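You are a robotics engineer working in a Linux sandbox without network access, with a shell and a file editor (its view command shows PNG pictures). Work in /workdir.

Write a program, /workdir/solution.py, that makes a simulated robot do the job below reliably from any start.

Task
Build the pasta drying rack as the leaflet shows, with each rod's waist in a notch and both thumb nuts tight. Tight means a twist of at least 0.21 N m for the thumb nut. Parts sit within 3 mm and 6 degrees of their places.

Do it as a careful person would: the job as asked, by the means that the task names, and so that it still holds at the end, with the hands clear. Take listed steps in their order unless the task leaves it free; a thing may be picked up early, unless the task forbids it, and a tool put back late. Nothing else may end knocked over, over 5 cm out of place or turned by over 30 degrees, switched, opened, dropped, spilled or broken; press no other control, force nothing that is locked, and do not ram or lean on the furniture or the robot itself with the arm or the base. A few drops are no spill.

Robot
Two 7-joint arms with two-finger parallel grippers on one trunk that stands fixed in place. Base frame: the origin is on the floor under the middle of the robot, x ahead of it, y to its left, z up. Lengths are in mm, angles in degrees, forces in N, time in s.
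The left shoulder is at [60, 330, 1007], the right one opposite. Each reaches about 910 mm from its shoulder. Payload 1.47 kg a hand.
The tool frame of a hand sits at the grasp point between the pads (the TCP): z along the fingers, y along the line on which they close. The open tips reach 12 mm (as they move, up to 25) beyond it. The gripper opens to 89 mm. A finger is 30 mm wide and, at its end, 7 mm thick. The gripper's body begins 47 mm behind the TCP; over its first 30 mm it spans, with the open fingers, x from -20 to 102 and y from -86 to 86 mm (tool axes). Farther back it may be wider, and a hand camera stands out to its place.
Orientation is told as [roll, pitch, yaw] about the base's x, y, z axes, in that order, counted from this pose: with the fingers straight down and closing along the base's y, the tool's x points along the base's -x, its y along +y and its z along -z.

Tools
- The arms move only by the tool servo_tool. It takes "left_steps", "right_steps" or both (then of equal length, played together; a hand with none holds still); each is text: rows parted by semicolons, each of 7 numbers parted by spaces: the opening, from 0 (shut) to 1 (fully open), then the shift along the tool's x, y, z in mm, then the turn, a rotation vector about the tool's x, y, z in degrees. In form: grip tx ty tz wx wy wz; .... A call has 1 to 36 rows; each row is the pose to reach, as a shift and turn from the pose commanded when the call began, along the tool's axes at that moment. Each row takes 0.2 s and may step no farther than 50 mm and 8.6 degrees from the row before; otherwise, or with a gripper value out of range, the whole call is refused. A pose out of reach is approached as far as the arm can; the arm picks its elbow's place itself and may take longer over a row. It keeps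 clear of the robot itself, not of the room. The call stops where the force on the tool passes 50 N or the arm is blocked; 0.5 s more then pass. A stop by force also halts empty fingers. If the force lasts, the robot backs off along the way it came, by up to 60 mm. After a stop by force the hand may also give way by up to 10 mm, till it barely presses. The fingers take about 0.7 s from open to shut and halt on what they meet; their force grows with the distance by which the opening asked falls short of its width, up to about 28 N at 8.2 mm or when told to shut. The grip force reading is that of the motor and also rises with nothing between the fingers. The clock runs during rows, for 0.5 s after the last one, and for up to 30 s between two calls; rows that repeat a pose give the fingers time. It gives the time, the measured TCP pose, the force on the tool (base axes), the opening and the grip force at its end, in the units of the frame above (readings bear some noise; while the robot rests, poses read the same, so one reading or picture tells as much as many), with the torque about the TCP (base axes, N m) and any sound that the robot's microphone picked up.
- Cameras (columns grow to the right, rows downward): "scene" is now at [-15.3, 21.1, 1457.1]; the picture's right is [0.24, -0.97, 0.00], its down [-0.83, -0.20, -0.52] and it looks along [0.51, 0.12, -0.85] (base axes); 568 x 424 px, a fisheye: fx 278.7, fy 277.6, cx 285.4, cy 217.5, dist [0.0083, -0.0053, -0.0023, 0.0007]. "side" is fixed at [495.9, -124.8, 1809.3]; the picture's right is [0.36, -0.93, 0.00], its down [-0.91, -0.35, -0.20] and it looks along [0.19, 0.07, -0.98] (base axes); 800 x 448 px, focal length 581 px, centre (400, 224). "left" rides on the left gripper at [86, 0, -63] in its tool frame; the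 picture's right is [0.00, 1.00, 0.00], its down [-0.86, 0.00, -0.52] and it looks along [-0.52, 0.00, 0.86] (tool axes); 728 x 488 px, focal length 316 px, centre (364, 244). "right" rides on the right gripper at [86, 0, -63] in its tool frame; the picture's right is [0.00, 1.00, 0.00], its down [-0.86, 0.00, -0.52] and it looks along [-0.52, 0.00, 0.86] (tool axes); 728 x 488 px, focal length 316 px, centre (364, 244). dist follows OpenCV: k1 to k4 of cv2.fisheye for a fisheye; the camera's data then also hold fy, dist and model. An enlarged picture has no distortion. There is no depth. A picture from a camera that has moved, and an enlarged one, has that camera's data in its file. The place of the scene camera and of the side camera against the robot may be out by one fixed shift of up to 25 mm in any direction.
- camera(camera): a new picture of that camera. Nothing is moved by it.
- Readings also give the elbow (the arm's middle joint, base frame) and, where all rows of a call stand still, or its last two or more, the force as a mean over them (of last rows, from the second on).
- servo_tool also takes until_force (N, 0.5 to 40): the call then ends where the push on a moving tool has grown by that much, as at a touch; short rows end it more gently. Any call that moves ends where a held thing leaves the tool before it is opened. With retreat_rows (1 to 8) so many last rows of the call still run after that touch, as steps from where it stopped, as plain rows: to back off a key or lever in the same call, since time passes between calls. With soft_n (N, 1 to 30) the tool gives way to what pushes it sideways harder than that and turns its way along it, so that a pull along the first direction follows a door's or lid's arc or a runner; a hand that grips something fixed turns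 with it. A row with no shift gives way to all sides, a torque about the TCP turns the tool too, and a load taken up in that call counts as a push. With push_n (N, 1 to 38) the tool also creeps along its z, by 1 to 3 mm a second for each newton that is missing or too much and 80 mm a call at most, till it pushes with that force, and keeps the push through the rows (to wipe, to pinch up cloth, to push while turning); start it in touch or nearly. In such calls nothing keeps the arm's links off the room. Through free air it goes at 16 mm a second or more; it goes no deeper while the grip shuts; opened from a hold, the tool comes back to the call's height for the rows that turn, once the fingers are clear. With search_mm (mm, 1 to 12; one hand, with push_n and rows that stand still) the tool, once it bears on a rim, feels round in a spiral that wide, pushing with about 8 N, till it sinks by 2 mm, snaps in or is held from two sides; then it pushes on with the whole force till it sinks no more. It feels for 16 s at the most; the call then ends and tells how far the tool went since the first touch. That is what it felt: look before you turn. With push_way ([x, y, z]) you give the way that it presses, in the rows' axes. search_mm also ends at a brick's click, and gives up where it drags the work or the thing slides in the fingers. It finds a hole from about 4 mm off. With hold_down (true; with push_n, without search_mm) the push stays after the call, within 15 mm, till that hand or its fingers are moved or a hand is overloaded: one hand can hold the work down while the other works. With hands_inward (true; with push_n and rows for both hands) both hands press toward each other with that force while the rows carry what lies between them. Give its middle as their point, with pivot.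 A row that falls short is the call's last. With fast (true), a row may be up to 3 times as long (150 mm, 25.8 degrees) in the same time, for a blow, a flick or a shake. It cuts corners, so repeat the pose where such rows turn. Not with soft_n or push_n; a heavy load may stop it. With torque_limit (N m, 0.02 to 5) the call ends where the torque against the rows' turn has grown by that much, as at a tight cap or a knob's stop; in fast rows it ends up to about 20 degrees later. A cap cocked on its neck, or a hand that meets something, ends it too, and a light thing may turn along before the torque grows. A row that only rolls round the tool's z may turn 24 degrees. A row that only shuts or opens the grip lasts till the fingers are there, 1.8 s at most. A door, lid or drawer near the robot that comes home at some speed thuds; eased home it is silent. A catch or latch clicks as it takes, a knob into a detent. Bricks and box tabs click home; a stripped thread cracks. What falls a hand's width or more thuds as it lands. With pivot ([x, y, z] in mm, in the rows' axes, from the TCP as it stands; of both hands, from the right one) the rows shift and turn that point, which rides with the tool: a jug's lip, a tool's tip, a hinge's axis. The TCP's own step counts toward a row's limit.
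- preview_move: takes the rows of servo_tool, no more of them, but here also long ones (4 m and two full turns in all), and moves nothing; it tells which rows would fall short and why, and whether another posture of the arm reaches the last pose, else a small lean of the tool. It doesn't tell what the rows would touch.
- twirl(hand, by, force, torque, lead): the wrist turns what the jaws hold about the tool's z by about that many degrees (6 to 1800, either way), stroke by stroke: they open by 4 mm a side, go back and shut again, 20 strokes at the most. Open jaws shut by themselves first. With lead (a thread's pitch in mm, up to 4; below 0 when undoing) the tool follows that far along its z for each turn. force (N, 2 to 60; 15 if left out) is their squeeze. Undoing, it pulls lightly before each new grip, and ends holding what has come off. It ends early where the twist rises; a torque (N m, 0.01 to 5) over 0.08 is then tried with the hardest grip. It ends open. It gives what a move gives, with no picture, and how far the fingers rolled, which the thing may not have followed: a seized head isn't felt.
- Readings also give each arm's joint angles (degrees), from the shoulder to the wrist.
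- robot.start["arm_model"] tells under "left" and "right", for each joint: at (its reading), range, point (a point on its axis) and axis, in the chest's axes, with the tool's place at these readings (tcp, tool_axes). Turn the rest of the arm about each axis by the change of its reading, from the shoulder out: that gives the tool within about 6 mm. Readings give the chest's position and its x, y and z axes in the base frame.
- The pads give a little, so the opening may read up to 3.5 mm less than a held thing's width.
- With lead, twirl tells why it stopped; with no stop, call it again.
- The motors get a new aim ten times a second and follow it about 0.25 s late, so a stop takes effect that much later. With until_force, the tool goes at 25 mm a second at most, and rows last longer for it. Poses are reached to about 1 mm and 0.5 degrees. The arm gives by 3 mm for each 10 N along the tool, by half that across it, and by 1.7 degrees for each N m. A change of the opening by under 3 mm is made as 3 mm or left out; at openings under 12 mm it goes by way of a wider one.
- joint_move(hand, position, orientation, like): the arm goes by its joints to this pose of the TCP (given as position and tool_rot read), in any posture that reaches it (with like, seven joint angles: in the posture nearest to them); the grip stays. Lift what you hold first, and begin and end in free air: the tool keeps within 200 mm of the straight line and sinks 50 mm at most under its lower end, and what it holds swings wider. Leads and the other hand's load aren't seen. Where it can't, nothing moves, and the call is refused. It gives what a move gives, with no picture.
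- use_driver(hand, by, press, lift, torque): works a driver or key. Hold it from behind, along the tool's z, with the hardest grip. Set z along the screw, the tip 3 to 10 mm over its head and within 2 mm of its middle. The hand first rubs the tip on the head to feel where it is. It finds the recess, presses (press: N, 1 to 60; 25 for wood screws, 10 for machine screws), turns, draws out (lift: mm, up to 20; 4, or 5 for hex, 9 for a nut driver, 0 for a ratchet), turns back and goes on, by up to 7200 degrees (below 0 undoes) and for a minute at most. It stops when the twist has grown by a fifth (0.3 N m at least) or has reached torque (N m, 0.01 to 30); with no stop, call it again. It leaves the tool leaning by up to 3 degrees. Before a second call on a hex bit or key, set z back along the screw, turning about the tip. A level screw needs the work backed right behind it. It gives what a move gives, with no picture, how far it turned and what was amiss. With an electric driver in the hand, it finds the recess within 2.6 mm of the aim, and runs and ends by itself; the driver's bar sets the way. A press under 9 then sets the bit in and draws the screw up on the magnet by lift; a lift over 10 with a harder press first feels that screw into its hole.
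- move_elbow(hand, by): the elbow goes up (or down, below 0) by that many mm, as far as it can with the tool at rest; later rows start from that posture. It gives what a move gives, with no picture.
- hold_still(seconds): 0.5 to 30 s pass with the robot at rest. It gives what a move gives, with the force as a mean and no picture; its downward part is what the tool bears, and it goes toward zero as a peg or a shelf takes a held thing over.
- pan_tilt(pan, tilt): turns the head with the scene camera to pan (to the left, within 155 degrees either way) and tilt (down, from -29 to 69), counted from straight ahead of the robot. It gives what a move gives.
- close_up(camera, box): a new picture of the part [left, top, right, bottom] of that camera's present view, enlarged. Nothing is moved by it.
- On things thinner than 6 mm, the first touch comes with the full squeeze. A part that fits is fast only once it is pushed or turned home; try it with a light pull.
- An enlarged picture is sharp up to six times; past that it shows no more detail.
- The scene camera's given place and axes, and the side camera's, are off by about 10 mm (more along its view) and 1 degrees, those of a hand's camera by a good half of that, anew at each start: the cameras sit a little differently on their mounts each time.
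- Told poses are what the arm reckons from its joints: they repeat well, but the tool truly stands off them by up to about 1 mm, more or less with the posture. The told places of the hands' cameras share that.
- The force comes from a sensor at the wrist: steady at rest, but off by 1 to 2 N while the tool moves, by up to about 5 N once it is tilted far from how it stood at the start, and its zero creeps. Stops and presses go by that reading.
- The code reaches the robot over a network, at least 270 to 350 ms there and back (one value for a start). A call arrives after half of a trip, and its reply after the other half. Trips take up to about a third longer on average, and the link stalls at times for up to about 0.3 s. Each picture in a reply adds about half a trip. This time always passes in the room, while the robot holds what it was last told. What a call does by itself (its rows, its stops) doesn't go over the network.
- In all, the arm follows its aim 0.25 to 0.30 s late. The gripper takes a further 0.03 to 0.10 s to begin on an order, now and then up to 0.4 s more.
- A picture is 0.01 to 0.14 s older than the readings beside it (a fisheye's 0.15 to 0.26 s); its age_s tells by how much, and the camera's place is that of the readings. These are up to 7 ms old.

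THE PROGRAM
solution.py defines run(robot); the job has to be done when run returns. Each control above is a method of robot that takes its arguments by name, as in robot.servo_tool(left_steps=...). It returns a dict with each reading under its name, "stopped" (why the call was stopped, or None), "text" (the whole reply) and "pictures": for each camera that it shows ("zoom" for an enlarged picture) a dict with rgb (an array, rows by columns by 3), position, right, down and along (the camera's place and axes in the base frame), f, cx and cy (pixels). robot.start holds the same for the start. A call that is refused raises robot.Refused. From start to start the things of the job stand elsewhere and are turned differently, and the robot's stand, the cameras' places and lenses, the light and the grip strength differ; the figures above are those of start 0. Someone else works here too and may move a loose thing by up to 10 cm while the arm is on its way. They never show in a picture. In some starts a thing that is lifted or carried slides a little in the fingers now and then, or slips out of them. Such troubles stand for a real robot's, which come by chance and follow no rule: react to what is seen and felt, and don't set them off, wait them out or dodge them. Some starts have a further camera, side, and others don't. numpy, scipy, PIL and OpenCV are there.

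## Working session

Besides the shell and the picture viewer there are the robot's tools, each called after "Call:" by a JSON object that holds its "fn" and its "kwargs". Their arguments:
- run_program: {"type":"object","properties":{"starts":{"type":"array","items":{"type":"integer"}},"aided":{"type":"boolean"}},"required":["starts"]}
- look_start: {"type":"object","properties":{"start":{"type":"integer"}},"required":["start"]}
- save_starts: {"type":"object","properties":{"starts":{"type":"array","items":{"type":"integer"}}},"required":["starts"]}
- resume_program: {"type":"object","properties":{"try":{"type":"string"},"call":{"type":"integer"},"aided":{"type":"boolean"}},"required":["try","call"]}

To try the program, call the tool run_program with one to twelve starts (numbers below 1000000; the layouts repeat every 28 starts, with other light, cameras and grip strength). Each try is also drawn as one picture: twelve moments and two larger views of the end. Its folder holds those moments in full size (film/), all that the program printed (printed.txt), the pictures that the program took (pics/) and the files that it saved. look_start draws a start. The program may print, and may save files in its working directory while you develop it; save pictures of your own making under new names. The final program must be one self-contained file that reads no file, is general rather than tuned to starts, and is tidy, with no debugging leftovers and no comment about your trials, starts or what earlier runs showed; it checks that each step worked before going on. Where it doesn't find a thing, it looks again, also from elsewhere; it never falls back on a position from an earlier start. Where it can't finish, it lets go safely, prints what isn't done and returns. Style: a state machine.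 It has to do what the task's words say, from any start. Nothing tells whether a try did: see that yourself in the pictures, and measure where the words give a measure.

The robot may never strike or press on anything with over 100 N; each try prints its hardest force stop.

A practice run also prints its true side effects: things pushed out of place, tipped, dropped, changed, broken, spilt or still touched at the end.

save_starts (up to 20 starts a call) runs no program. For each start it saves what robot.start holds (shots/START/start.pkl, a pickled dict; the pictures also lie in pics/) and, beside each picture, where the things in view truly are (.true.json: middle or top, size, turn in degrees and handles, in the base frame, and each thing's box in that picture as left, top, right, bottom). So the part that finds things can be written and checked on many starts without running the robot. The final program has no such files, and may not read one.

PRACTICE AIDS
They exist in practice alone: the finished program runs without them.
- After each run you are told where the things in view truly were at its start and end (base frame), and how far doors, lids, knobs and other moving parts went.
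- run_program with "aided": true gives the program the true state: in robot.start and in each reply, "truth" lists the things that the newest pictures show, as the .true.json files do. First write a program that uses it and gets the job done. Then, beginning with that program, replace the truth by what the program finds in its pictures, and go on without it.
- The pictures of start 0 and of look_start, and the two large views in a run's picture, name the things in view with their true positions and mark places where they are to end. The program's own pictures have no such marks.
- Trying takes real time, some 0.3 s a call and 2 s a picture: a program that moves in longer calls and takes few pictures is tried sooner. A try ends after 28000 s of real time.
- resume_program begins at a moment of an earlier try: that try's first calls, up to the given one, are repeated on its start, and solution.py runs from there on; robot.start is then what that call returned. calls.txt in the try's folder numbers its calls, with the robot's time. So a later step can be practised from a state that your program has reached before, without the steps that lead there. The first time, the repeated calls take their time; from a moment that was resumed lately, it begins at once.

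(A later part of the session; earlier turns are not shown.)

```bash
cd /workdir; sed -n 1,85p src/c_*.py; cat src/d_*.py
```

```text
# ================================================================ vision

def sample(image, pixels, smooth=cv2.INTER_LINEAR):
    pixels = pixels.astype(np.float32)
    return cv2.remap(image, pixels[..., 0], pixels[..., 1], smooth, borderMode=cv2.BORDER_REPLICATE)


def table_colour(pictures):
    """The colour that a camera gives the grey table top, which serves as its white."""
    pixels = np.vstack([picture["rgb"][:300:4, ::4].reshape(-1, 3) for picture in pictures]).astype(float)
    level = pixels.mean(1)
    return np.median(pixels[(level > np.percentile(level, 55)) & (np.ptp(pixels, axis=1) < 0.3 * level)], 0)


class View:
    """A picture, the pose that it was taken from, and the material that each pixel shows."""

    def __init__(self, picture, pose, white, in_the_way=Boxes()):
        self.pose, self.in_the_way = pose, in_the_way
        self.focal, self.centre = picture["f"], np.array([picture["cx"], picture["cy"]]) - 0.5
        self.image = cv2.GaussianBlur(picture["rgb"].astype(np.float32), (0, 0), 0.7)
        shade = (self.image / white).astype(np.float32)
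        red, green, blue = np.moveaxis(np.log(shade + 0.04), 2, 0)
        level, warmth = shade.mean(2), red - blue
        hue = (green - blue) / np.maximum(warmth, 1e-3)
        grey = ramp(np.abs(warmth), 0.14, 0.07)
        bright = self.image[..., :2].min(2)
        glaring = np.clip(np.percentile(bright, 90) + 12, 205, 238)
        self.materials = {
            "dark": ramp(warmth, 0.1, 0.22) * ramp(hue, 0.47, 0.37),
            "light": ramp(warmth, 0.15, 0.3) * ramp(hue, 0.35, 0.45) * ramp(hue, 0.72, 0.62),
            "brass": ramp(warmth, 0.12, 0.25) * ramp(hue, 0.44, 0.56),
            "glare": ramp(bright, glaring, glaring + 12),
            "board": ramp(warmth, -0.06, -0.14) * ramp(warmth, -0.7, -0.5),
            "table": grey * ramp(level, 0.3, 0.45),
            "steel": ramp(np.abs(warmth), 0.3, 0.15) * ramp(level, 0.45, 0.7),
            "black": ramp(level, 0.62, 0.48) * ramp(warmth, 0.45, 0.25),
        }

    def resembles(self, material):
        """How much each pixel may be of a material. Light wood looks dark in the shade, brass mirrors things,
        and glare may be on anything."""
        doubles = {"light": {"dark": 0.5}, "brass": {"dark": 0.5, "black": 0.5}}.get(material, {})
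        shares = {"glare": 0.7, **doubles, material: 1.0}
        return np.max([share * self.materials[name] for name, share in shares.items()], 0)

    def local(self, points):
        return (points - place(self.pose)) @ self.pose[:3, :3]

    def project(self, points):
        local = self.local(points)
        return self.centre + self.focal * local[..., :2] / np.maximum(local[..., 2:], 1.0)

    def within(self, points):
        pixels = self.project(points)
        return (self.local(points)[..., 2] > 10) & np.all((pixels > 3) & (pixels < 2 * self.size() - 3), axis=-1)

    def size(self):
        return np.array(self.image.shape[1::-1]) / 2

    def sees(self, points, others):
        seen = self.within(points)
        seen[seen] = ~(self.in_the_way + others.grown(-0.8)).hide(place(self.pose), points[seen])
        return seen

    def covered(self, boxes):
        """The pixels that some boxes cover."""
        mask = np.zeros(self.image.shape[:2], np.float32)
        for corners in boxes.corners():
            if (self.local(corners)[:, 2] > 5).all():
                cv2.fillConvexPoly(mask, cv2.convexHull(self.project(corners).round().astype(np.int32)), 1.0)
        return mask


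class EdgeEvidence:
    """For each sample of a thing's edges that a view can see: the picture's edges near it, and how well they suit."""

    def __init__(self, view, shape, pose, others, reach):
        points = carry(pose, shape.edges[:, :3])
        tangent, face_a, face_b = (shape.edges[:, i:i + 3] @ pose[:3, :3].T for i in (3, 6, 9))
        eye = place(view.pose) - points
        front_a, front_b = dot(eye, face_a) > 0, dot(eye, face_b) > 0
        outline = front_a != front_b


# ================================================================ what is known of the table and the rack

SURE = 0.5      # the likeness from which a thing counts as seen
BERTH, BERTH_SLACK = 602.0, 10.0    # how far ahead the base may stand for an upright hand to reach the studs
STUD_PLAY = 1.3     # how far the end of a stud may be from where the wood round it puts it
ORDER = (POST, BEAM, ROD, RAIL, NUT)
FURNITURE = Boxes.spanning(((470, 1300), (-1100, 800), (0, TABLE_TOP)),        # the table
                           ((935, 1300), (-1100, 800), (TABLE_TOP, 1000)),     # the leaflet at its back
                           ((-200, 150), (-450, 450), (0, 950)),               # the robot's trunk
                           ((-120, 80), (-110, 110), (950, 1560)))             # its head


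class Slot:
    """A place in the rack. Its side, or notch, counts along the base toward the robot's left."""

    def __init__(self, shape, offset=0.0):
        self.shape, self.offset, self.thing = shape, offset, None
        self.turned, self.tight = 0.0, False    # how far a nut has been turned on its stud, and whether it is home

    def __str__(self):
        if self.shape is ROD:
            return f"rod {int(np.argmin(np.abs(NOTCHES - self.offset))) + 1}"
        return {-1: "right ", 0: "", 1: "left "}[np.sign(self.offset)] + self.shape.name

    def done(self):
        return self.thing is not None and (self.tight or self.shape is not NUT)


class World:
    def __init__(self):
        self.base, self.boards, self.loose = None, [], []
        self.slots = ([Slot(POST, STUD_OFFSET), Slot(POST, -STUD_OFFSET), Slot(BEAM)]
                      + [Slot(ROD, offset) for offset in NOTCHES]
                      + [Slot(RAIL), Slot(NUT, -STUD_OFFSET), Slot(NUT, STUD_OFFSET)])
        self.outline = self.room = None

    def built(self, *shapes):
        return [slot.thing for slot in self.slots if slot.thing and (not shapes or slot.shape in shapes)]

    def rack(self):
        return [self.base] + self.built() if self.base else []

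    def things(self):
        return self.rack() + self.boards + self.loose

    def others(self, *but):
        return boxes_of(thing for thing in self.things() if thing not in but)

    def obstacles(self, *but):
        return FURNITURE + self.others(*but)

    def open_slots(self):
        """The slots of the leaflet's step that is due."""
        left = [slot for slot in self.slots if not slot.done()]
        return [slot for slot in left if slot.shape is left[0].shape]

    def missing(self, shape):
        """How many parts of a shape are neither in the rack nor known to lie somewhere."""
        wanted = sum(slot.shape is shape for slot in self.slots)
        return wanted - sum(thing.shape is shape for thing in self.things())

    def stud_tip(self, offset):
        post = next(slot.thing for slot in self.slots if slot.shape is POST and slot.offset == offset)
        return carry(post.pose, STUD_TIP * X)

    def seat(self, slot):
        """Where a slot's part belongs, going by the parts that bear it."""
        if slot.shape is POST:
            return self.base.pose @ frame(Z, X, (slot.offset, 0, BASE.half[2] - MORTISE_DEPTH + POST.half[0]))
        if slot.shape is ROD:
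            return self.built(BEAM)[0].pose @ frame(Y, Z, (slot.offset, 0, 5))
        left, right = self.stud_tip(STUD_OFFSET), self.stud_tip(-STUD_OFFSET)
        middle = (left + right) / 2 if slot.shape is not NUT else self.stud_tip(slot.offset)
        below_tips = {BEAM: 30.0, RAIL: 14.0, NUT: -2.0}[slot.shape]
        return frame((left - right) * (1, 1, 0), Z, middle - below_tips * Z)

    def sits(self, slot, pose):
        """Whether a part at this pose is in its seat, or a nut anywhere on its stud."""
        seat = self.seat(slot)
        off = place(pose) - place(seat)
        if slot.shape is NUT:
            return length(off[:2]) < 2.8 and -4.5 < off[2] < 3 + NUT_RUN
        slant = abs(wrap(angle_between(axis(pose, 0), axis(seat, 0)), 180))
        return length(off[:2]) < 2.8 and -4.5 < off[2] < (4.5 if slot.shape is ROD else 3) and slant < 4

    def put_in(self, slot, thing):
        self.loose.remove(thing)
        slot.thing, slot.turned = thing, 0.0

    def bearers(self, slot):
        """The parts that show where a slot is."""
        return {POST: [self.base], BEAM: self.built(POST), NUT: self.built(RAIL)}.get(slot.shape, self.built(BEAM))

    def marks(self, slot):
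        """The spots to look at for a slot: its mortise, its notch or its studs, each as a few points round it."""
        if slot.shape is POST:
            middles = [carry(self.base.pose, np.array([slot.offset, 0, BASE.half[2]]))]
        elif slot.shape is ROD:
            middles = [place(self.seat(slot)) + 5 * Z]
        else:
            offsets = [slot.offset] if slot.shape is NUT else [-STUD_OFFSET, STUD_OFFSET]
            middles = [self.stud_tip(offset) - (40 if slot.shape is BEAM else 8) * Z for offset in offsets]
        square = np.array(list(product((-12, 0, 12), (-12, 0, 12), [1])))
        return [middle + square @ self.base.pose[:3, :3].T for middle in middles]

    def is_berthed(self):
        return self.base.pose[0, 3] < BERTH + BERTH_SLACK

    def ground(self, points):
        """The height of the table or the board under each point."""
        boxes = boxes_of(self.boards)
        local = np.einsum("nji,nmj->nmi", boxes.poses[:, :3, :3], points - place(boxes.poses)[:, None])
        under = (np.abs(local[..., :2]) < boxes.halves[:, None, :2]).all(2)
        return np.max(under * (place(boxes.poses) + boxes.halves)[:, 2:], 0, initial=TABLE_TOP)

    def rack_zone(self):
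        """The room that the base needs to come to its berth, and the hands need round it."""
        x, y, _ = place(self.base.pose)
        zone = Boxes.spanning(((-145, 145), (-80, 80), (-14, 200))).at(self.base.pose)
        if not self.is_berthed():
            zone += Boxes.spanning(((BERTH - 90, x + 90), (y - 160, y + 160), (TABLE_TOP, TABLE_TOP + 60)))
        return zone

    def move_rack(self, move):
        for thing in self.rack():
            thing.pose = move @ thing.pose

    def place_rack(self, views, bearers, reach):
        """Takes the rack's pose from views of some of its parts. What stands on the base may also sway a little."""
        height = 1.5 if len(views) > 1 else 0.1
        frame_parts, top = [self.base] + self.built(POST, BEAM, RAIL), self.built(BEAM, RAIL)
        freedom = (reach, reach, height, .01, .01, reach / (12 if top else 4))
        self.move_rack(fit(views, frame_parts, freedom, self.others(*frame_parts), reach))
        if top:
            sway = fit(views, top, (2, 2, 1, .1, .1, .5), self.others(*top), 3)
            for thing in self.built():
                thing.pose = sway @ thing.pose
        for post in self.built(POST):
            if top:     # its stud stands in a hole of the topmost part
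                to_holes = carry(top[-1].pose, HOLES) - carry(post.pose, STUD_TIP * X)
                post.pose = shift(min(to_holes, key=length) * (1, 1, 0)) @ post.pose
            else:
                foot = shift(carry(post.pose, -POST.half[0] * X))
                post.pose = fit(views, [post], (.4, .4, 1, .7, .7, 2), self.others(post), 3, foot) @ post.pose
            end = Thing(STUD_END, post.pose @ shift(STUD_TIP * X))
            play = fit(views, [end], (.6, .6, .2, .001, .001, .001), self.others(post), 1.5)
            if length(place(play)) < STUD_PLAY:
                post.pose = play @ post.pose
        if min(likeness(views, thing, self.others(thing)) for thing in bearers) < SURE * 0.8:
            raise Setback(f"the {bearers[0].shape.name} is not where it was seen")

    # ---- reading a survey

    def read_table(self, chart):
        """The outline of the table top."""
        grey, _ = chart.layer(["table"], TABLE_TOP)
        grey = cv2.morphologyEx((grey > 0.6).astype(np.uint8), cv2.MORPH_OPEN, np.ones((5, 5)))
        count, labels, stats, _ = cv2.connectedComponentsWithStats(grey)
        patches = [label for label in range(1, count) if stats[label, cv2.CC_STAT_AREA] > 4000]
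        if not patches:
            raise Setback("the table is not in view")
        self.outline = np.zeros_like(grey)
        cv2.fillConvexPoly(self.outline, cv2.convexHull(cv2.findNonZero(np.isin(labels, patches).astype(np.uint8))), 1)

    def read_room(self, chart):
        """How far each spot of the table is from its edge and from things that are no part of the job."""
        grey, shown = chart.layer(["table"], TABLE_TOP, self.others().grown(8))
        foreign = cv2.morphologyEx(((grey < 0.3) & shown).astype(np.uint8), cv2.MORPH_OPEN, np.ones((11, 11)))
        free = np.pad((self.outline > foreign).astype(np.uint8), 1)
        self.room = cv2.distanceTransform(free, cv2.DIST_L2, 5)[1:-1, 1:-1] * Chart.CELL

    def room_at(self, points):
        cells = (points[..., :2] - Chart.POINTS[0, 0, :2]) / Chart.CELL
        return sample(self.room, cells.reshape(1, -1, 2)[..., ::-1]).reshape(points.shape[:-1])

    def find(self, chart, shape, count, heights):
        """Up to so many things of a shape that the chart shows and that are not yet known."""
        region = (cv2.dilate(self.outline, np.ones((15, 15))) if shape is NUT else self.outline) > 0
        found = []
        for height in heights:
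            if len(found) == count:
                break
            known, trials = self.others() + boxes_of(found), []
            in_the_way = self.others(self.base, *self.boards) + boxes_of(found)
            for pose in chart.candidates(shape, height, in_the_way, region, count + 3):
                if shape is POST:
                    pose = max((pose, pose @ turn(Z, 180)), key=lambda p: stud_contrast(chart.views, p))
                ways = turn(X, [0, 90, 180, 270]) if shape is BEAM else [SAME]
                for way in ways:
                    thing = Thing(shape, pose @ way)
                    trials.append(((locate_nut if shape is NUT else locate)(chart.views, thing, known), thing))
            for score, thing in sorted(trials, key=lambda trial: -trial[0]):
                apart = thing.boxes().gap(FURNITURE + self.others(*self.boards) + boxes_of(found)) > -5
                if score > SURE and apart and len(found) < count:
                    found.append(thing)
        return found

    def read_rack(self, chart):
        """Finds the base, and keeps of the rack what is still in its place on it."""
        views, before = chart.views, self.base
        if before:
            self.move_rack(fit(views, self.rack(), (10, 10, .5, .01, .01, 3), reach=10))
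        if not before or likeness(views, before, self.others(before)) < SURE:
            self.base = None
            found = self.find(chart, BASE, 1, [TABLE_TOP + 2 * BASE.half[2] - 4])
            self.base = before
            if not found:
                return False
            pose = found[0].pose @ turn(Z, 0 if found[0].pose[1, 0] > 0 else 180)
            self.base = before or Thing(BASE, pose)
            self.move_rack(pose @ inverse(self.base.pose))
        for slot in reversed(self.slots):
            pinned = slot.tight or any(ORDER.index(thing.shape) > ORDER.index(slot.shape) for thing in self.built())
            if slot.thing and not pinned and not self.holds(slot, views):
                slot.thing = None
        return True

    def read_seats(self, views):
        """A part that is due and lies nowhere else may have dropped into its seat."""
        for slot in self.open_slots():
            if not slot.thing and self.missing(slot.shape):
                slot.thing = Thing(slot.shape, self.seat(slot))
                if not self.holds(slot, views, SURE * 1.3):
                    slot.thing = None

    def holds(self, slot, views, sure=SURE * 0.7):
        """Whether the views show a slot's part in its seat. Its pose is taken from them if so."""
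        trial = Thing(slot.shape, slot.thing.pose)
        others = self.others(slot.thing)
        trial.pose = tidied(trial.shape, fit(views, [trial], (3, 3, 3, 2, 2, 2), others, 4) @ trial.pose)
        if likeness(views, trial, others) < sure or not self.sits(slot, trial.pose):
            return False
        slot.thing.pose = trial.pose
        return True

    def read(self, views):
        """Takes stock of the rack, the boards and all loose parts. Tells whether it has found them all."""
        chart, former = Chart(views), self.boards
        if self.outline is None:
            self.read_table(chart)
        self.boards, self.loose = [], []
        if not self.read_rack(chart):
            self.boards = former
            return False
        heights = [TABLE_TOP + above for above in (32, 12)] + [place(t.pose)[2] + 18 for t in self.built(BEAM)]
        for shape in (BEAM, RAIL, POST, ROD):
            self.loose += self.find(chart, shape, self.missing(shape), heights)
        self.read_boards(chart, former)
        self.loose += self.find(chart, NUT, self.missing(NUT), [TABLE_TOP + 18] + heights)
        self.read_seats(views)
        self.read_room(chart)
        return not any(map(self.missing, ORDER))

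    def read_boards(self, chart, former):
        boards = self.find(chart, FRAME_BOARD, 2, [TABLE_TOP + 8])
        marks = [t for t in former if t.shape is ROD_BOARD] or [t for t in self.loose if t.shape is ROD]
        for board in boards:
            board.pose = frame(axis(board.pose, 0) * (1, 1, 0), Z, place(board.pose) * (1, 1, 0) + (TABLE_TOP + 6) * Z)
            if marks and np.median([length(place(mark.pose) - place(board.pose)) for mark in marks]) < 200:
                board.shape = ROD_BOARD
        self.boards = boards + [old for old in former if all(old.shape is not new.shape for new in boards)]
```

```bash
cd /workdir; cat src/e_*.py
```

```text
# ================================================================ the arms

UPPER_ARM, FOREARM, FOREARM_KINK, WRIST_LENGTH, WRIST_OFFSET = 297.7, 351.1, 12.7, 246.8, 76.0
POINTING_DOWN = np.diag([1.0, -1.0, -1.0, 1.0])     # with the camera toward +x
TOLD_ZERO = np.diag([-1.0, 1.0, -1.0, 1.0])         # the pose from which the robot counts roll, pitch and yaw
SAFE_FROM = 570.0              # how far ahead a load is well over the table
TRAVEL_GAPS = (32.0, 14.0)     # the room that a path leaves: the first if it can


def aimed(position, heading=0.0, lean=0.0, toward=None):
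    """A tool pose with the camera on the side of a heading, leaning out of the vertical toward a bearing."""
    toward = heading if toward is None else toward
    return shift(position) @ turn(axis(turn(Z, toward), 1), -lean) @ turn(Z, heading) @ POINTING_DOWN


def backed(pose, distance):
    return pose @ shift(np.multiply.outer(distance, -Z))


def raised(pose, height):
    return shift(np.multiply.outer(height, Z)) @ pose


def links(starts, ends, half):
    along = unit(ends - starts)
    side = unit(np.cross(along, Z + 0.01 * X))
    poses = shift((starts + ends) / 2)
    poses[:, :3, :3] = np.stack([along, side, np.cross(along, side)], 2)
    return Boxes(poses, np.outer(length(ends - starts) / 2, X) + half)


class Posture:
    """How an arm with its elbow up stands for each of some tool poses."""

    def __init__(self, shoulder, poses):
        tool = axis(poses, 2)
        self.wrist = self.flange = place(poses) - WRIST_LENGTH * tool
        for _ in range(4):
            self.stretch = length(self.wrist - shoulder)
            out = unit(self.wrist - shoulder)
            ahead = np.minimum((UPPER_ARM ** 2 - FOREARM ** 2 + self.stretch ** 2) / (2 * self.stretch), UPPER_ARM)
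            rise = np.sqrt(np.maximum(UPPER_ARM ** 2 - ahead ** 2, 0))
            self.elbow = shoulder + ahead[:, None] * out + rise[:, None] * across(Z, out)
            line = unit(self.wrist - self.elbow)
            back = np.cross(line, unit(np.cross(Z, out)))
            self.forearm = unit(line - np.tan(np.radians(FOREARM_KINK)) * back)
            side = across(self.forearm, tool)
            self.wrist = self.flange - WRIST_OFFSET * side
        self.twist = angle_between(across(tool, self.forearm), -back)
        self.bend = angle_between(tool, self.forearm)
        self.roll = -np.degrees(np.arctan2(dot(side, axis(poses, 1)), dot(side, axis(poses, 0))))

    def strain(self, limit):
        """How near each pose is to what the arm cannot do: nothing for an easy one, infinite beyond it."""
        shares = np.array([(self.stretch - 590) / 52, (400 - self.stretch) / 130, (30 - self.bend) / 22,
                           (self.twist - 70) / 55, (np.abs(self.roll) - 90) / 65])
        return np.where(shares.max(0) > limit, np.inf, np.sum(np.maximum(shares, 0) ** 2, 0))

    def boxes(self):
        return [links(self.wrist, self.flange, 50), links(self.wrist - 340 * self.forearm, self.wrist, (0, 45, 45))]


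class Link:
    """The robot, and its latest readings."""

    def __init__(self, robot):
        self.robot, self.readings = robot, robot.start

    def call(self, control, **arguments):
        try:
            reply = getattr(self.robot, control)(**arguments)
        except self.robot.Refused as refusal:
            raise Setback(f"the robot refused {control}: {refusal}") from refusal
        if "left_position" in reply:
            self.readings = reply
        return reply


class Arm:
    def __init__(self, link, world, side):
        self.link, self.world, self.side = link, world, side
        self.sign = 1 if side == "left" else -1
        self.shoulder = np.array(link.readings["chest position"]) + (60, 330 * self.sign, 0)
        self.mirror = np.resize((-self.sign, 1), 7)     # makes both arms count their joints alike
        self.other = None
        self.mount, self.white = CAMERA_MOUNT, None
        self.opening = FULL_OPENING     # as asked of the gripper
        self.held = self.hold = None    # the thing in the fingers, and its pose in the tool frame
        self.held_width = 0.0
        self.aim = self.taken_at = self.pose()      # the pose last commanded, and the one of the last grip

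    def reading(self, name):
        return self.link.readings[f"{self.side}_{name}"]

    def pose(self):
        pose = shift(self.reading("position"))
        pose[:3, :3] = Rotation.from_euler("xyz", self.reading("tool_rot"), degrees=True).as_matrix()
        return pose @ TOLD_ZERO

    def joints(self):
        return self.mirror * self.reading("joint angles")

    # ---- reach and room

    def strain(self, poses, limit=1.0):
        return Posture(self.shoulder, np.reshape(poses, (-1, 4, 4))).strain(limit).reshape(np.shape(poses)[:-2])

    def pieces(self, poses, opening):
        """The boxes of the arm at these poses, each with a margin for how roughly it is known."""
        hand = finger_boxes(opening) + (body_boxes(opening) + CAMERA_BOX).grown(3)
        return [hand.at(poses)] + [boxes.grown(8) for boxes in Posture(self.shoulder, poses).boxes()]

    def clearance(self, poses, obstacles, opening=None, load=None):
        """The gap that the arm, with a load given as boxes in the tool frame, leaves at each pose."""
        poses = np.reshape(poses, (-1, 4, 4))
        pieces = self.pieces(poses, self.reading("gripper_width") if opening is None else opening)
        pieces += [load.at(poses)] if load else []
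        return np.min([piece.gaps(obstacles).reshape(len(poses), -1).min(1) for piece in pieces], 0)

    def load(self):
        return self.held.shape.boxes.at(self.hold) if self.held else None

    def overhang(self, poses):
        """How far the load is, at each pose, from being safely over the table."""
        return np.maximum(SAFE_FROM - place(poses @ self.hold)[:, 0], 0) if self.held else np.zeros(len(poses))

    def surroundings(self):
        other = self.other.pieces(self.other.pose()[None], FULL_OPENING)
        return sum(other, self.world.obstacles(self.held))

    # ---- paths

    def key(self, pose, roll=None):
        """A pose as position, tilt and heading, such that a straight line between two keys never overwinds
        the wrist."""
        tool = axis(pose, 2)
        tilt = unit(np.cross(-Z, tool)) * angle_between(-Z, tool)
        heading = bearing(axis(spin(-tilt) @ pose, 0))
        roll = Posture(self.shoulder, pose[None]).roll[0] if roll is None else roll
        return np.r_[place(pose), tilt[:2], wrap(heading + roll) - roll]

    @staticmethod
    def sweep(keys, step, angle):
        """The poses along straight lines between keys."""
        line = [keys[:1]]
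        for start, end in zip(keys[:-1], keys[1:]):
            change = end - start
            count = max(length(change[:3]) / step, (length(change[3:5]) + abs(change[5])) / angle, 1e-9)
            line.append(np.linspace(start, end, int(np.ceil(count)) + 1)[1:])
        line = np.vstack(line)
        return shift(line[:, :3]) @ spin(line[:, 3:] * (1, 1, 0)) @ turn(Z, line[:, 5]) @ POINTING_DOWN

    def detours(self, start, goal):
        """Ways from one key to another, the shortest first: straight, over things, and round their near side."""
        ways = [[start, goal]]
        for height, nearest, drawn_in in product((0, 860, 930, 1000, 1060, 1120), (2000, 520, 400, 330), (0, 1)):
            first, second = start.copy(), goal.copy()
            for via in (first, second):
                via[0], via[2] = min(via[0], nearest), max(via[2], height)
            ways += [[start, first, second, goal], [start, first, goal], [start, second, goal]] * (1 - drawn_in)
            if drawn_in and nearest < 2000:
                above = [np.r_[end[:2], via[2], end[3:]] for end, via in ((start, first), (goal, second))]
                ways += [[start, above[0], first, second, goal], [start, first, second, above[1], goal]]
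        dice = np.random.default_rng(0)
        for _ in range(150):
            vias = np.linspace(start, goal, 4)[1:3] + dice.normal(size=(2, 6)) * (110, 110, 110, 20, 20, 20)
            ways.append([start, *(vias + (-60, 0, 70, 0, 0, 0)), goal])
        return sorted(map(np.array, ways), key=self.toil)

    def toil(self, keys):
        overhang = np.maximum(SAFE_FROM - keys[:, 0], 0).sum() if self.held else 0
        return length(np.diff(keys, axis=0)).sum() + 30 * len(keys) + 2 * overhang

    def routes(self, goal):
        """Paths from here to a pose on which the arm and its load keep clear of everything known."""
        here, obstacles = self.pose(), self.surroundings()
        ends = self.clearance([here, goal], obstacles, load=self.load())
        for gap, keys in product(TRAVEL_GAPS, self.detours(self.key(here, self.joints()[6]), self.key(goal))):
            poses = self.sweep(keys, 20, 4)
            posture = Posture(self.shoulder, poses)
            gone = np.arange(len(poses))
            awkward = (posture.stretch > 644) | (posture.stretch < 260) | (posture.bend < 6) | (posture.twist > 135)
            needed = np.minimum(gap, np.minimum(ends[0] - 1 + gap / 8 * gone, ends[1] - 1 + gap / 8 * gone[::-1]))
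            if not awkward[3:].any() and (self.clearance(poses, obstacles, load=self.load()) >= needed).all():
                yield self.sweep(keys, 40, 7)[1:]

    # ---- moving

    def move(self, control, **arguments):
        """Calls a control after which the arm aims at where it is."""
        reply = self.link.call(control, hand=self.side, **arguments)
        self.aim = self.pose()
        return reply

    def rows(self, poses):
        steps = inverse(self.aim) @ poses
        return "; ".join(" ".join(f"{value:.3f}" for value in (self.opening / FULL_OPENING, *move, *turning))
                         for move, turning in zip(place(steps), rotation_vector(steps)))

    def play(self, poses, **options):
        """Plays poses as rows in one call. Raises a setback if the load is lost or the arm runs into something."""
        reply = self.link.call("servo_tool", **{f"{self.side}_steps": self.rows(np.array(poses))}, **options)
        # The arm comes to rest within a millimetre of its aim, or else gives way to a load, or else has a new aim.
        if self.is_at(poses[-1], 2.0, 1.2) and not reply["stopped"]:
            self.aim = between(poses[-1], self.pose(), 0.3)
        else:
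            loaded = length(np.array(self.reading("force"))) > 3
            self.aim = poses[-1] if loaded and not reply["stopped"] and not options else self.pose()
        if self.held:
            self.held.pose = self.pose() @ self.hold
            if self.reading("gripper_width") < self.held_width - 4 or "held thing" in (reply["stopped"] or ""):
                lost, self.held = self.held, None
                raise Setback(f"the {lost.shape.name} slipped out of the fingers")
        if reply["stopped"] and not options:
            raise Setback(f"the {self.side} arm was stopped: {reply['stopped']}")
        return reply

    def follow(self, poses):
        """Plays a path of any length, and lets the arm come to rest at its end."""
        poses = np.concatenate([poses, poses[-1:]])
        while len(poses):
            turned = length(rotation_vector(inverse(self.aim) @ poses[:36]))
            count = max(1, int(np.sum(np.maximum.accumulate(turned) < 100)))
            self.play(poses[:count])
            poses = poses[count:]
            if len(poses) and not self.is_at(poses[0], 48, 8.4):
                raise Setback(f"the {self.side} arm fell short of its path")

    def is_at(self, pose, distance, angle):
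        return is_near(self.pose(), pose, distance, angle)

    def line(self, goal, step):
        """The poses on the straight way from here to a pose nearby."""
        change = inverse(self.aim) @ goal
        count = int(np.ceil(max(length(place(change)) / step, length(rotation_vector(change)) / 6, 1)))
        return between(self.aim, goal, np.arange(1, count + 1)[:, None] / count)

    def go(self, goal, step=25):
        self.follow(self.line(goal, step))

    def line_up(self, goal, points, way):
        """Goes to a pose, and tries again till some points of the tool are well in line for a move along a way."""
        for slack in (0.4, 0.5, 0.6, 0.7, 0.8, 1.0, 2.0):
            self.go(goal)
            misses = carry(self.pose(), points) - carry(goal, points)
            if length(np.cross(misses, way)).max() < slack:
                return
        raise Setback(f"the {self.side} arm does not reach its aim")

    def feel(self, goal, way, force):
        """Goes along a way as far as a pose, unless the tool touches something first. Tells how far short it ended."""
        distance = dot(place(goal) - place(self.aim), way)
        self.play(self.line(shift(distance * way) @ self.aim, max(4, distance / 35)), until_force=force)
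        return float(dot(place(goal) - place(self.pose()), way))

    def height_over(self, pose):
        return float(self.pose()[2, 3] - pose[2, 3])

    def search(self, force):
        """Bears down, and feels round for the hole that the load has missed."""
        self.play([self.aim] * 5, push_n=force, push_way=(-Z @ self.aim[:3, :3]).tolist(), search_mm=4)

    def withdraw(self):
        """Backs away along the fingers, as far as is easy."""
        poses = backed(self.aim, np.array([70.0, 50.0, 38.0]))
        easy = np.isfinite(self.strain(poses)) & (self.clearance(poses, self.surroundings()) > 4)
        self.go(poses[easy][0] if easy.any() else backed(self.aim, 28), 12)

    def back_off(self):
        """Gets clear of whatever the hand or its load is near."""
        if self.clearance(self.pose(), self.surroundings(), load=self.load())[0] > 25:
            return
        if self.held:
            self.go(raised(self.aim, 45), 8)
        else:
            self.set_opening(max(self.opening, self.reading("gripper_width") + 6))
            self.withdraw()

    def let_go(self):
        """Lowers what the hand holds onto the roomiest spot, as it lay before, and opens the fingers there."""
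        if not self.held:
            return
        spots = np.array(list(product((600, 660), self.sign * np.arange(100, 650, 50), [0])))
        poses = shift(spots + (TABLE_TOP + 160) * Z - place(self.taken_at)) @ self.taken_at
        room = np.minimum(self.clearance(raised(poses, -90), self.surroundings(), load=self.load()), 30)
        with suppress(Setback):
            self.travel(poses[np.argmax(room + self.world.room_at(spots) / 4 - self.strain(poses))])
        self.feel(shift(TABLE_TOP * Z), -Z, 4)
        self.set_opening(self.held_width + 20)
        self.withdraw()

    def reaches(self, poses):
        sparse = np.concatenate([poses[:-1:len(poses) // 34 + 1], poses[-1:]])
        reply = self.link.call("preview_move", **{f"{self.side}_steps": self.rows(sparse)})
        return "every row is in reach" in reply["text"]

    def travel(self, goal):
        self.other.park()
        if not self.is_at(goal, 1.2, 0.7):
            self.raise_elbow()
            self.go_round(goal)

    def raise_elbow(self):
        """Over many moves the elbow drifts aside, while paths are planned for an elbow that is up."""
        drift = Posture(self.shoulder, self.pose()[None]).elbow[0] - self.reading("elbow")
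        if length(drift) > 60:
            with suppress(Setback):
                self.move("move_elbow", by=float(abs(drift[2]) + 20))

    def go_round(self, goal, may_unwind=True):
        """Goes to a pose by a free path, by way of a fresh posture if the present one does not lead there."""
        for poses in islice(self.routes(goal), 3):
            if self.reaches(poses):
                self.follow(poses)
                if not self.is_at(goal, 8, 3):
                    raise Setback(f"the {self.side} arm fell short of its aim")
                return
        if not may_unwind:
            raise Setback(f"the {self.side} arm finds no way")
        self.unwind()
        self.go_round(goal, False)

    def homes(self):
        """Poses to wait in, in front of the table and well to the arm's own side."""
        return [aimed((x, self.sign * y, z), self.sign * 20, 15) for x, y, z in
                ((420, 540, 1060), (400, 460, 1100), (450, 600, 1100))]

    def is_parked(self):
        return any(self.is_at(home, 30, 15) for home in self.homes())

    def is_natural(self):
        joints = self.joints()
        return abs(joints[4]) < 75 and joints[5] > 0 and abs(joints[2]) < 45

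    def park(self):
        if not self.is_parked():
            self.go_round(self.homes()[0])
        if not self.is_natural():
            self.unwind()

    def unwind(self):
        """Takes the natural posture, by the joints. They swing wide, so first the arm leaves the table."""
        if place(self.pose())[0] > 480 and self.world.base:
            aside = self.pose()
            aside[:3, 3] = place(self.homes()[0])
            for goal in (self.homes()[0], aside):
                poses = next(self.routes(goal), None)
                if poses is not None and self.reaches(poses):
                    self.follow(poses)
                    break
        for home in self.homes():
            angles = Rotation.from_matrix((home @ TOLD_ZERO)[:3, :3]).as_euler("xyz", degrees=True)
            like = self.mirror * (bearing(place(home) - self.shoulder), -10, 0, 135, 0, 25, 0)
            try:
                self.move("joint_move", position=place(home).tolist(), orientation=angles.tolist(), like=like.tolist())
            except Setback:
                continue
            if self.is_parked():
                return
        raise Setback(f"the {self.side} arm cannot take its natural posture")

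    # ---- the fingers

    def set_opening(self, opening):
        self.held, self.opening = None, min(opening, FULL_OPENING)
        if abs(self.reading("gripper_width") - self.opening) > 1.5:
            self.play([self.aim] * 2)

    def close_on(self, thing, width, grasp):
        """Shuts the fingers, and checks by their opening that they hold the thing."""
        self.set_opening(0.0)
        self.held_width = self.reading("gripper_width")
        if abs(self.held_width - width) > 3.5:
            raise Setback(f"the fingers did not close on the {thing.shape.name} as they should")
        # The pads centre and square the thing between them, and leave the rest of its pose as it was.
        off = inverse(self.pose()) @ thing.pose @ grasp
        self.hold = shift(place(off) * (1, 0, 1)) @ spin(rotation_vector(off) * Y) @ inverse(grasp)
        self.held, self.taken_at = thing, self.pose()

    def twirl(self, degrees, torque, lead):
        """Turns what is between the fingers, and ends with them open. Tells how far, and if the torque was reached."""
        reply = self.move("twirl", by=degrees, force=15, torque=torque, lead=lead)
        self.held, self.opening = None, self.reading("gripper_width")
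        return abs(reply["fingers rolled"]), "rose to the torque" in (reply["stopped"] or "")

    def check_hold(self, view):
        """Takes from a view how the load sits in the fingers, in which it may have slid or swung."""
        shape, tool, others = self.held.shape, self.pose(), self.world.others(self.held)
        pose, pads = tool @ self.hold, tool @ shift((fingertip(self.held_width) - 6) * Z)
        if shape is NUT:
            up = axis(pose if abs(self.hold[1, 2]) < 0.7 else tool, 2)
            pads = frame(np.cross(axis(tool, 1), up), up, place(pose))
        # The swing of a round part hardly shows, and so counts only where it is plain.
        freedom, doubt, swings = {NUT: ((2, .3, .5, .1, .3, .1), 0.1, (0, -12, 12, -25, 25)),
                                  ROD: ((5, .4, .5, .3, .2, .3), 0.15, (0, -8, 8))}.get(
                                      shape, ((5, .4, 1, .3, 3, .3), 0.05, (0, -8, 8)))
        trials = []
        for slide, swing in product((0, -5, 5, -10, 10), swings):
            trial = Thing(shape, nudge(pads, (slide, 0, 0, 0, swing, 0)) @ pose)
            trial.pose = fit([view], [trial], freedom, others, 4, pads) @ trial.pose
            trials.append((agreement(view, trial, others) - 0.05 * bool(slide) - doubt * bool(swing), trial))
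        best = max(trials, key=lambda trial: trial[0])[1]
        if likeness([view], best, others) < SURE * 0.7:
            raise Setback(f"the {shape.name} does not show in the fingers as it should")
        # A nut is better known from where it lay than from such a view, unless it has plainly moved.
        if not (shape is NUT and is_near(best.pose, pose, 1.5, 3)):
            self.held.pose, self.hold = best.pose, inverse(tool) @ best.pose

    # ---- the camera

    def picture(self):
        self.link.call("hold_still", seconds=0.5)
        return self.link.call("camera", camera=self.side)["pictures"][self.side]

    def view(self, picture, pose, opening):
        return View(picture, pose @ self.mount, self.white, (finger_boxes(opening) + body_boxes(opening)).at(pose))

    def look(self):
        return self.view(self.picture(), self.pose(), self.reading("gripper_width"))

    def scan(self, spots):
        """Views straight down from some spots. The first scan also tells the camera's white and its true mount."""
        shots = []
        for x, y, heading in spots:
            turned = aimed((0, 0, 0), heading, 31)
            poses = shift(np.array([(x, y, z) for z in (1100, 1160, 1220)]) - place(turned @ self.mount)) @ turned
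            free = np.isfinite(self.strain(poses)) & (self.clearance(poses, self.surroundings(), FULL_OPENING) > 25)
            if free.any():
                self.travel(poses[free][0])
                self.set_opening(FULL_OPENING)
                shots.append((self.picture(), self.pose()))
        if self.white is None and shots:
            pictures = [picture for picture, _ in shots]
            self.mount, self.white = camera_mount(pictures, table_colour(pictures)), table_colour(pictures)
        return [self.view(picture, pose, FULL_OPENING) for picture, pose in shots]

    def viewpoints(self, points, distance, count, like=None, ignoring=()):
        """Tool poses from which the camera sees some points, from above and from different sides."""
        like = self.pose() if like is None else like
        middle = points.mean(0)
        outward = bearing(middle - self.shoulder)
        turns = np.array([like] + [aimed((0, 0, 0), outward + heading, lean, outward)
                                   for heading, lean in product((0, -45, 45, -90, 90), (15, 31, 45))])
        turns[:, :3, 3] = 0
        rays = unit(np.array(list(product((0, -0.25, 0.25, -0.5, 0.5), (-0.5, -0.25, 0, 0.15), [1]))))
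        ranges = distance * np.array([1, 1.3, 1.7, 2.2])
        turned, ray, far = np.array(list(product(*map(range, (len(turns), len(rays), len(ranges)))))).T
        cameras = turns[turned] @ self.mount
        sights = np.einsum("nij,nj->ni", cameras[:, :3, :3], rays[ray])
        poses = shift(middle - ranges[far, None] * sights - place(cameras)) @ turns[turned]
        costs = (0.5 * self.strain(poses) + 0.5 * far + (turned > 0) * 0.5 + angle_between(sights, -Z) / 40
                 + length(rotation_vector(inverse(like) @ turns))[turned] / 150 + self.overhang(poses) / 25)
        obstacles, hiding, chosen = self.surroundings(), self.world.others(self.held, *ignoring).grown(-1), []
        own = finger_boxes(self.reading("gripper_width")) + body_boxes(FULL_OPENING) + (self.load() or Boxes())
        for _ in range(400):
            i = int(np.argmin(costs))
            if len(chosen) == count or not np.isfinite(costs[i]):
                break
            costs[i], camera = np.inf, poses[i] @ self.mount
            local = carry(inverse(camera), points)
            seen = (np.abs(local[:, :2]) < local[:, 2:] * (1.05, 0.68)).all(1)
            seen &= ~(own.at(poses[i]) + hiding).hide(place(camera), points)
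            if seen.mean() > 0.7 and self.clearance(poses[i], obstacles, load=self.load())[0] > 20:
                chosen.append(poses[i])
                costs[angle_between(sights, sights[i]) < 24] = np.inf
        return chosen

    def look_at(self, points, distance, count, like=None, ignoring=()):
        """Views of some points. In each, what the hand holds counts as being in the way."""
        views = []
        for pose in self.viewpoints(points, distance, count, like, ignoring):
            self.travel(pose)
            views.append(self.look())
            if self.held:
                views[-1].in_the_way += self.held.boxes().grown(2)
        if not views:
            raise Setback(f"the {self.side} arm finds no place to look from")
        return views
```

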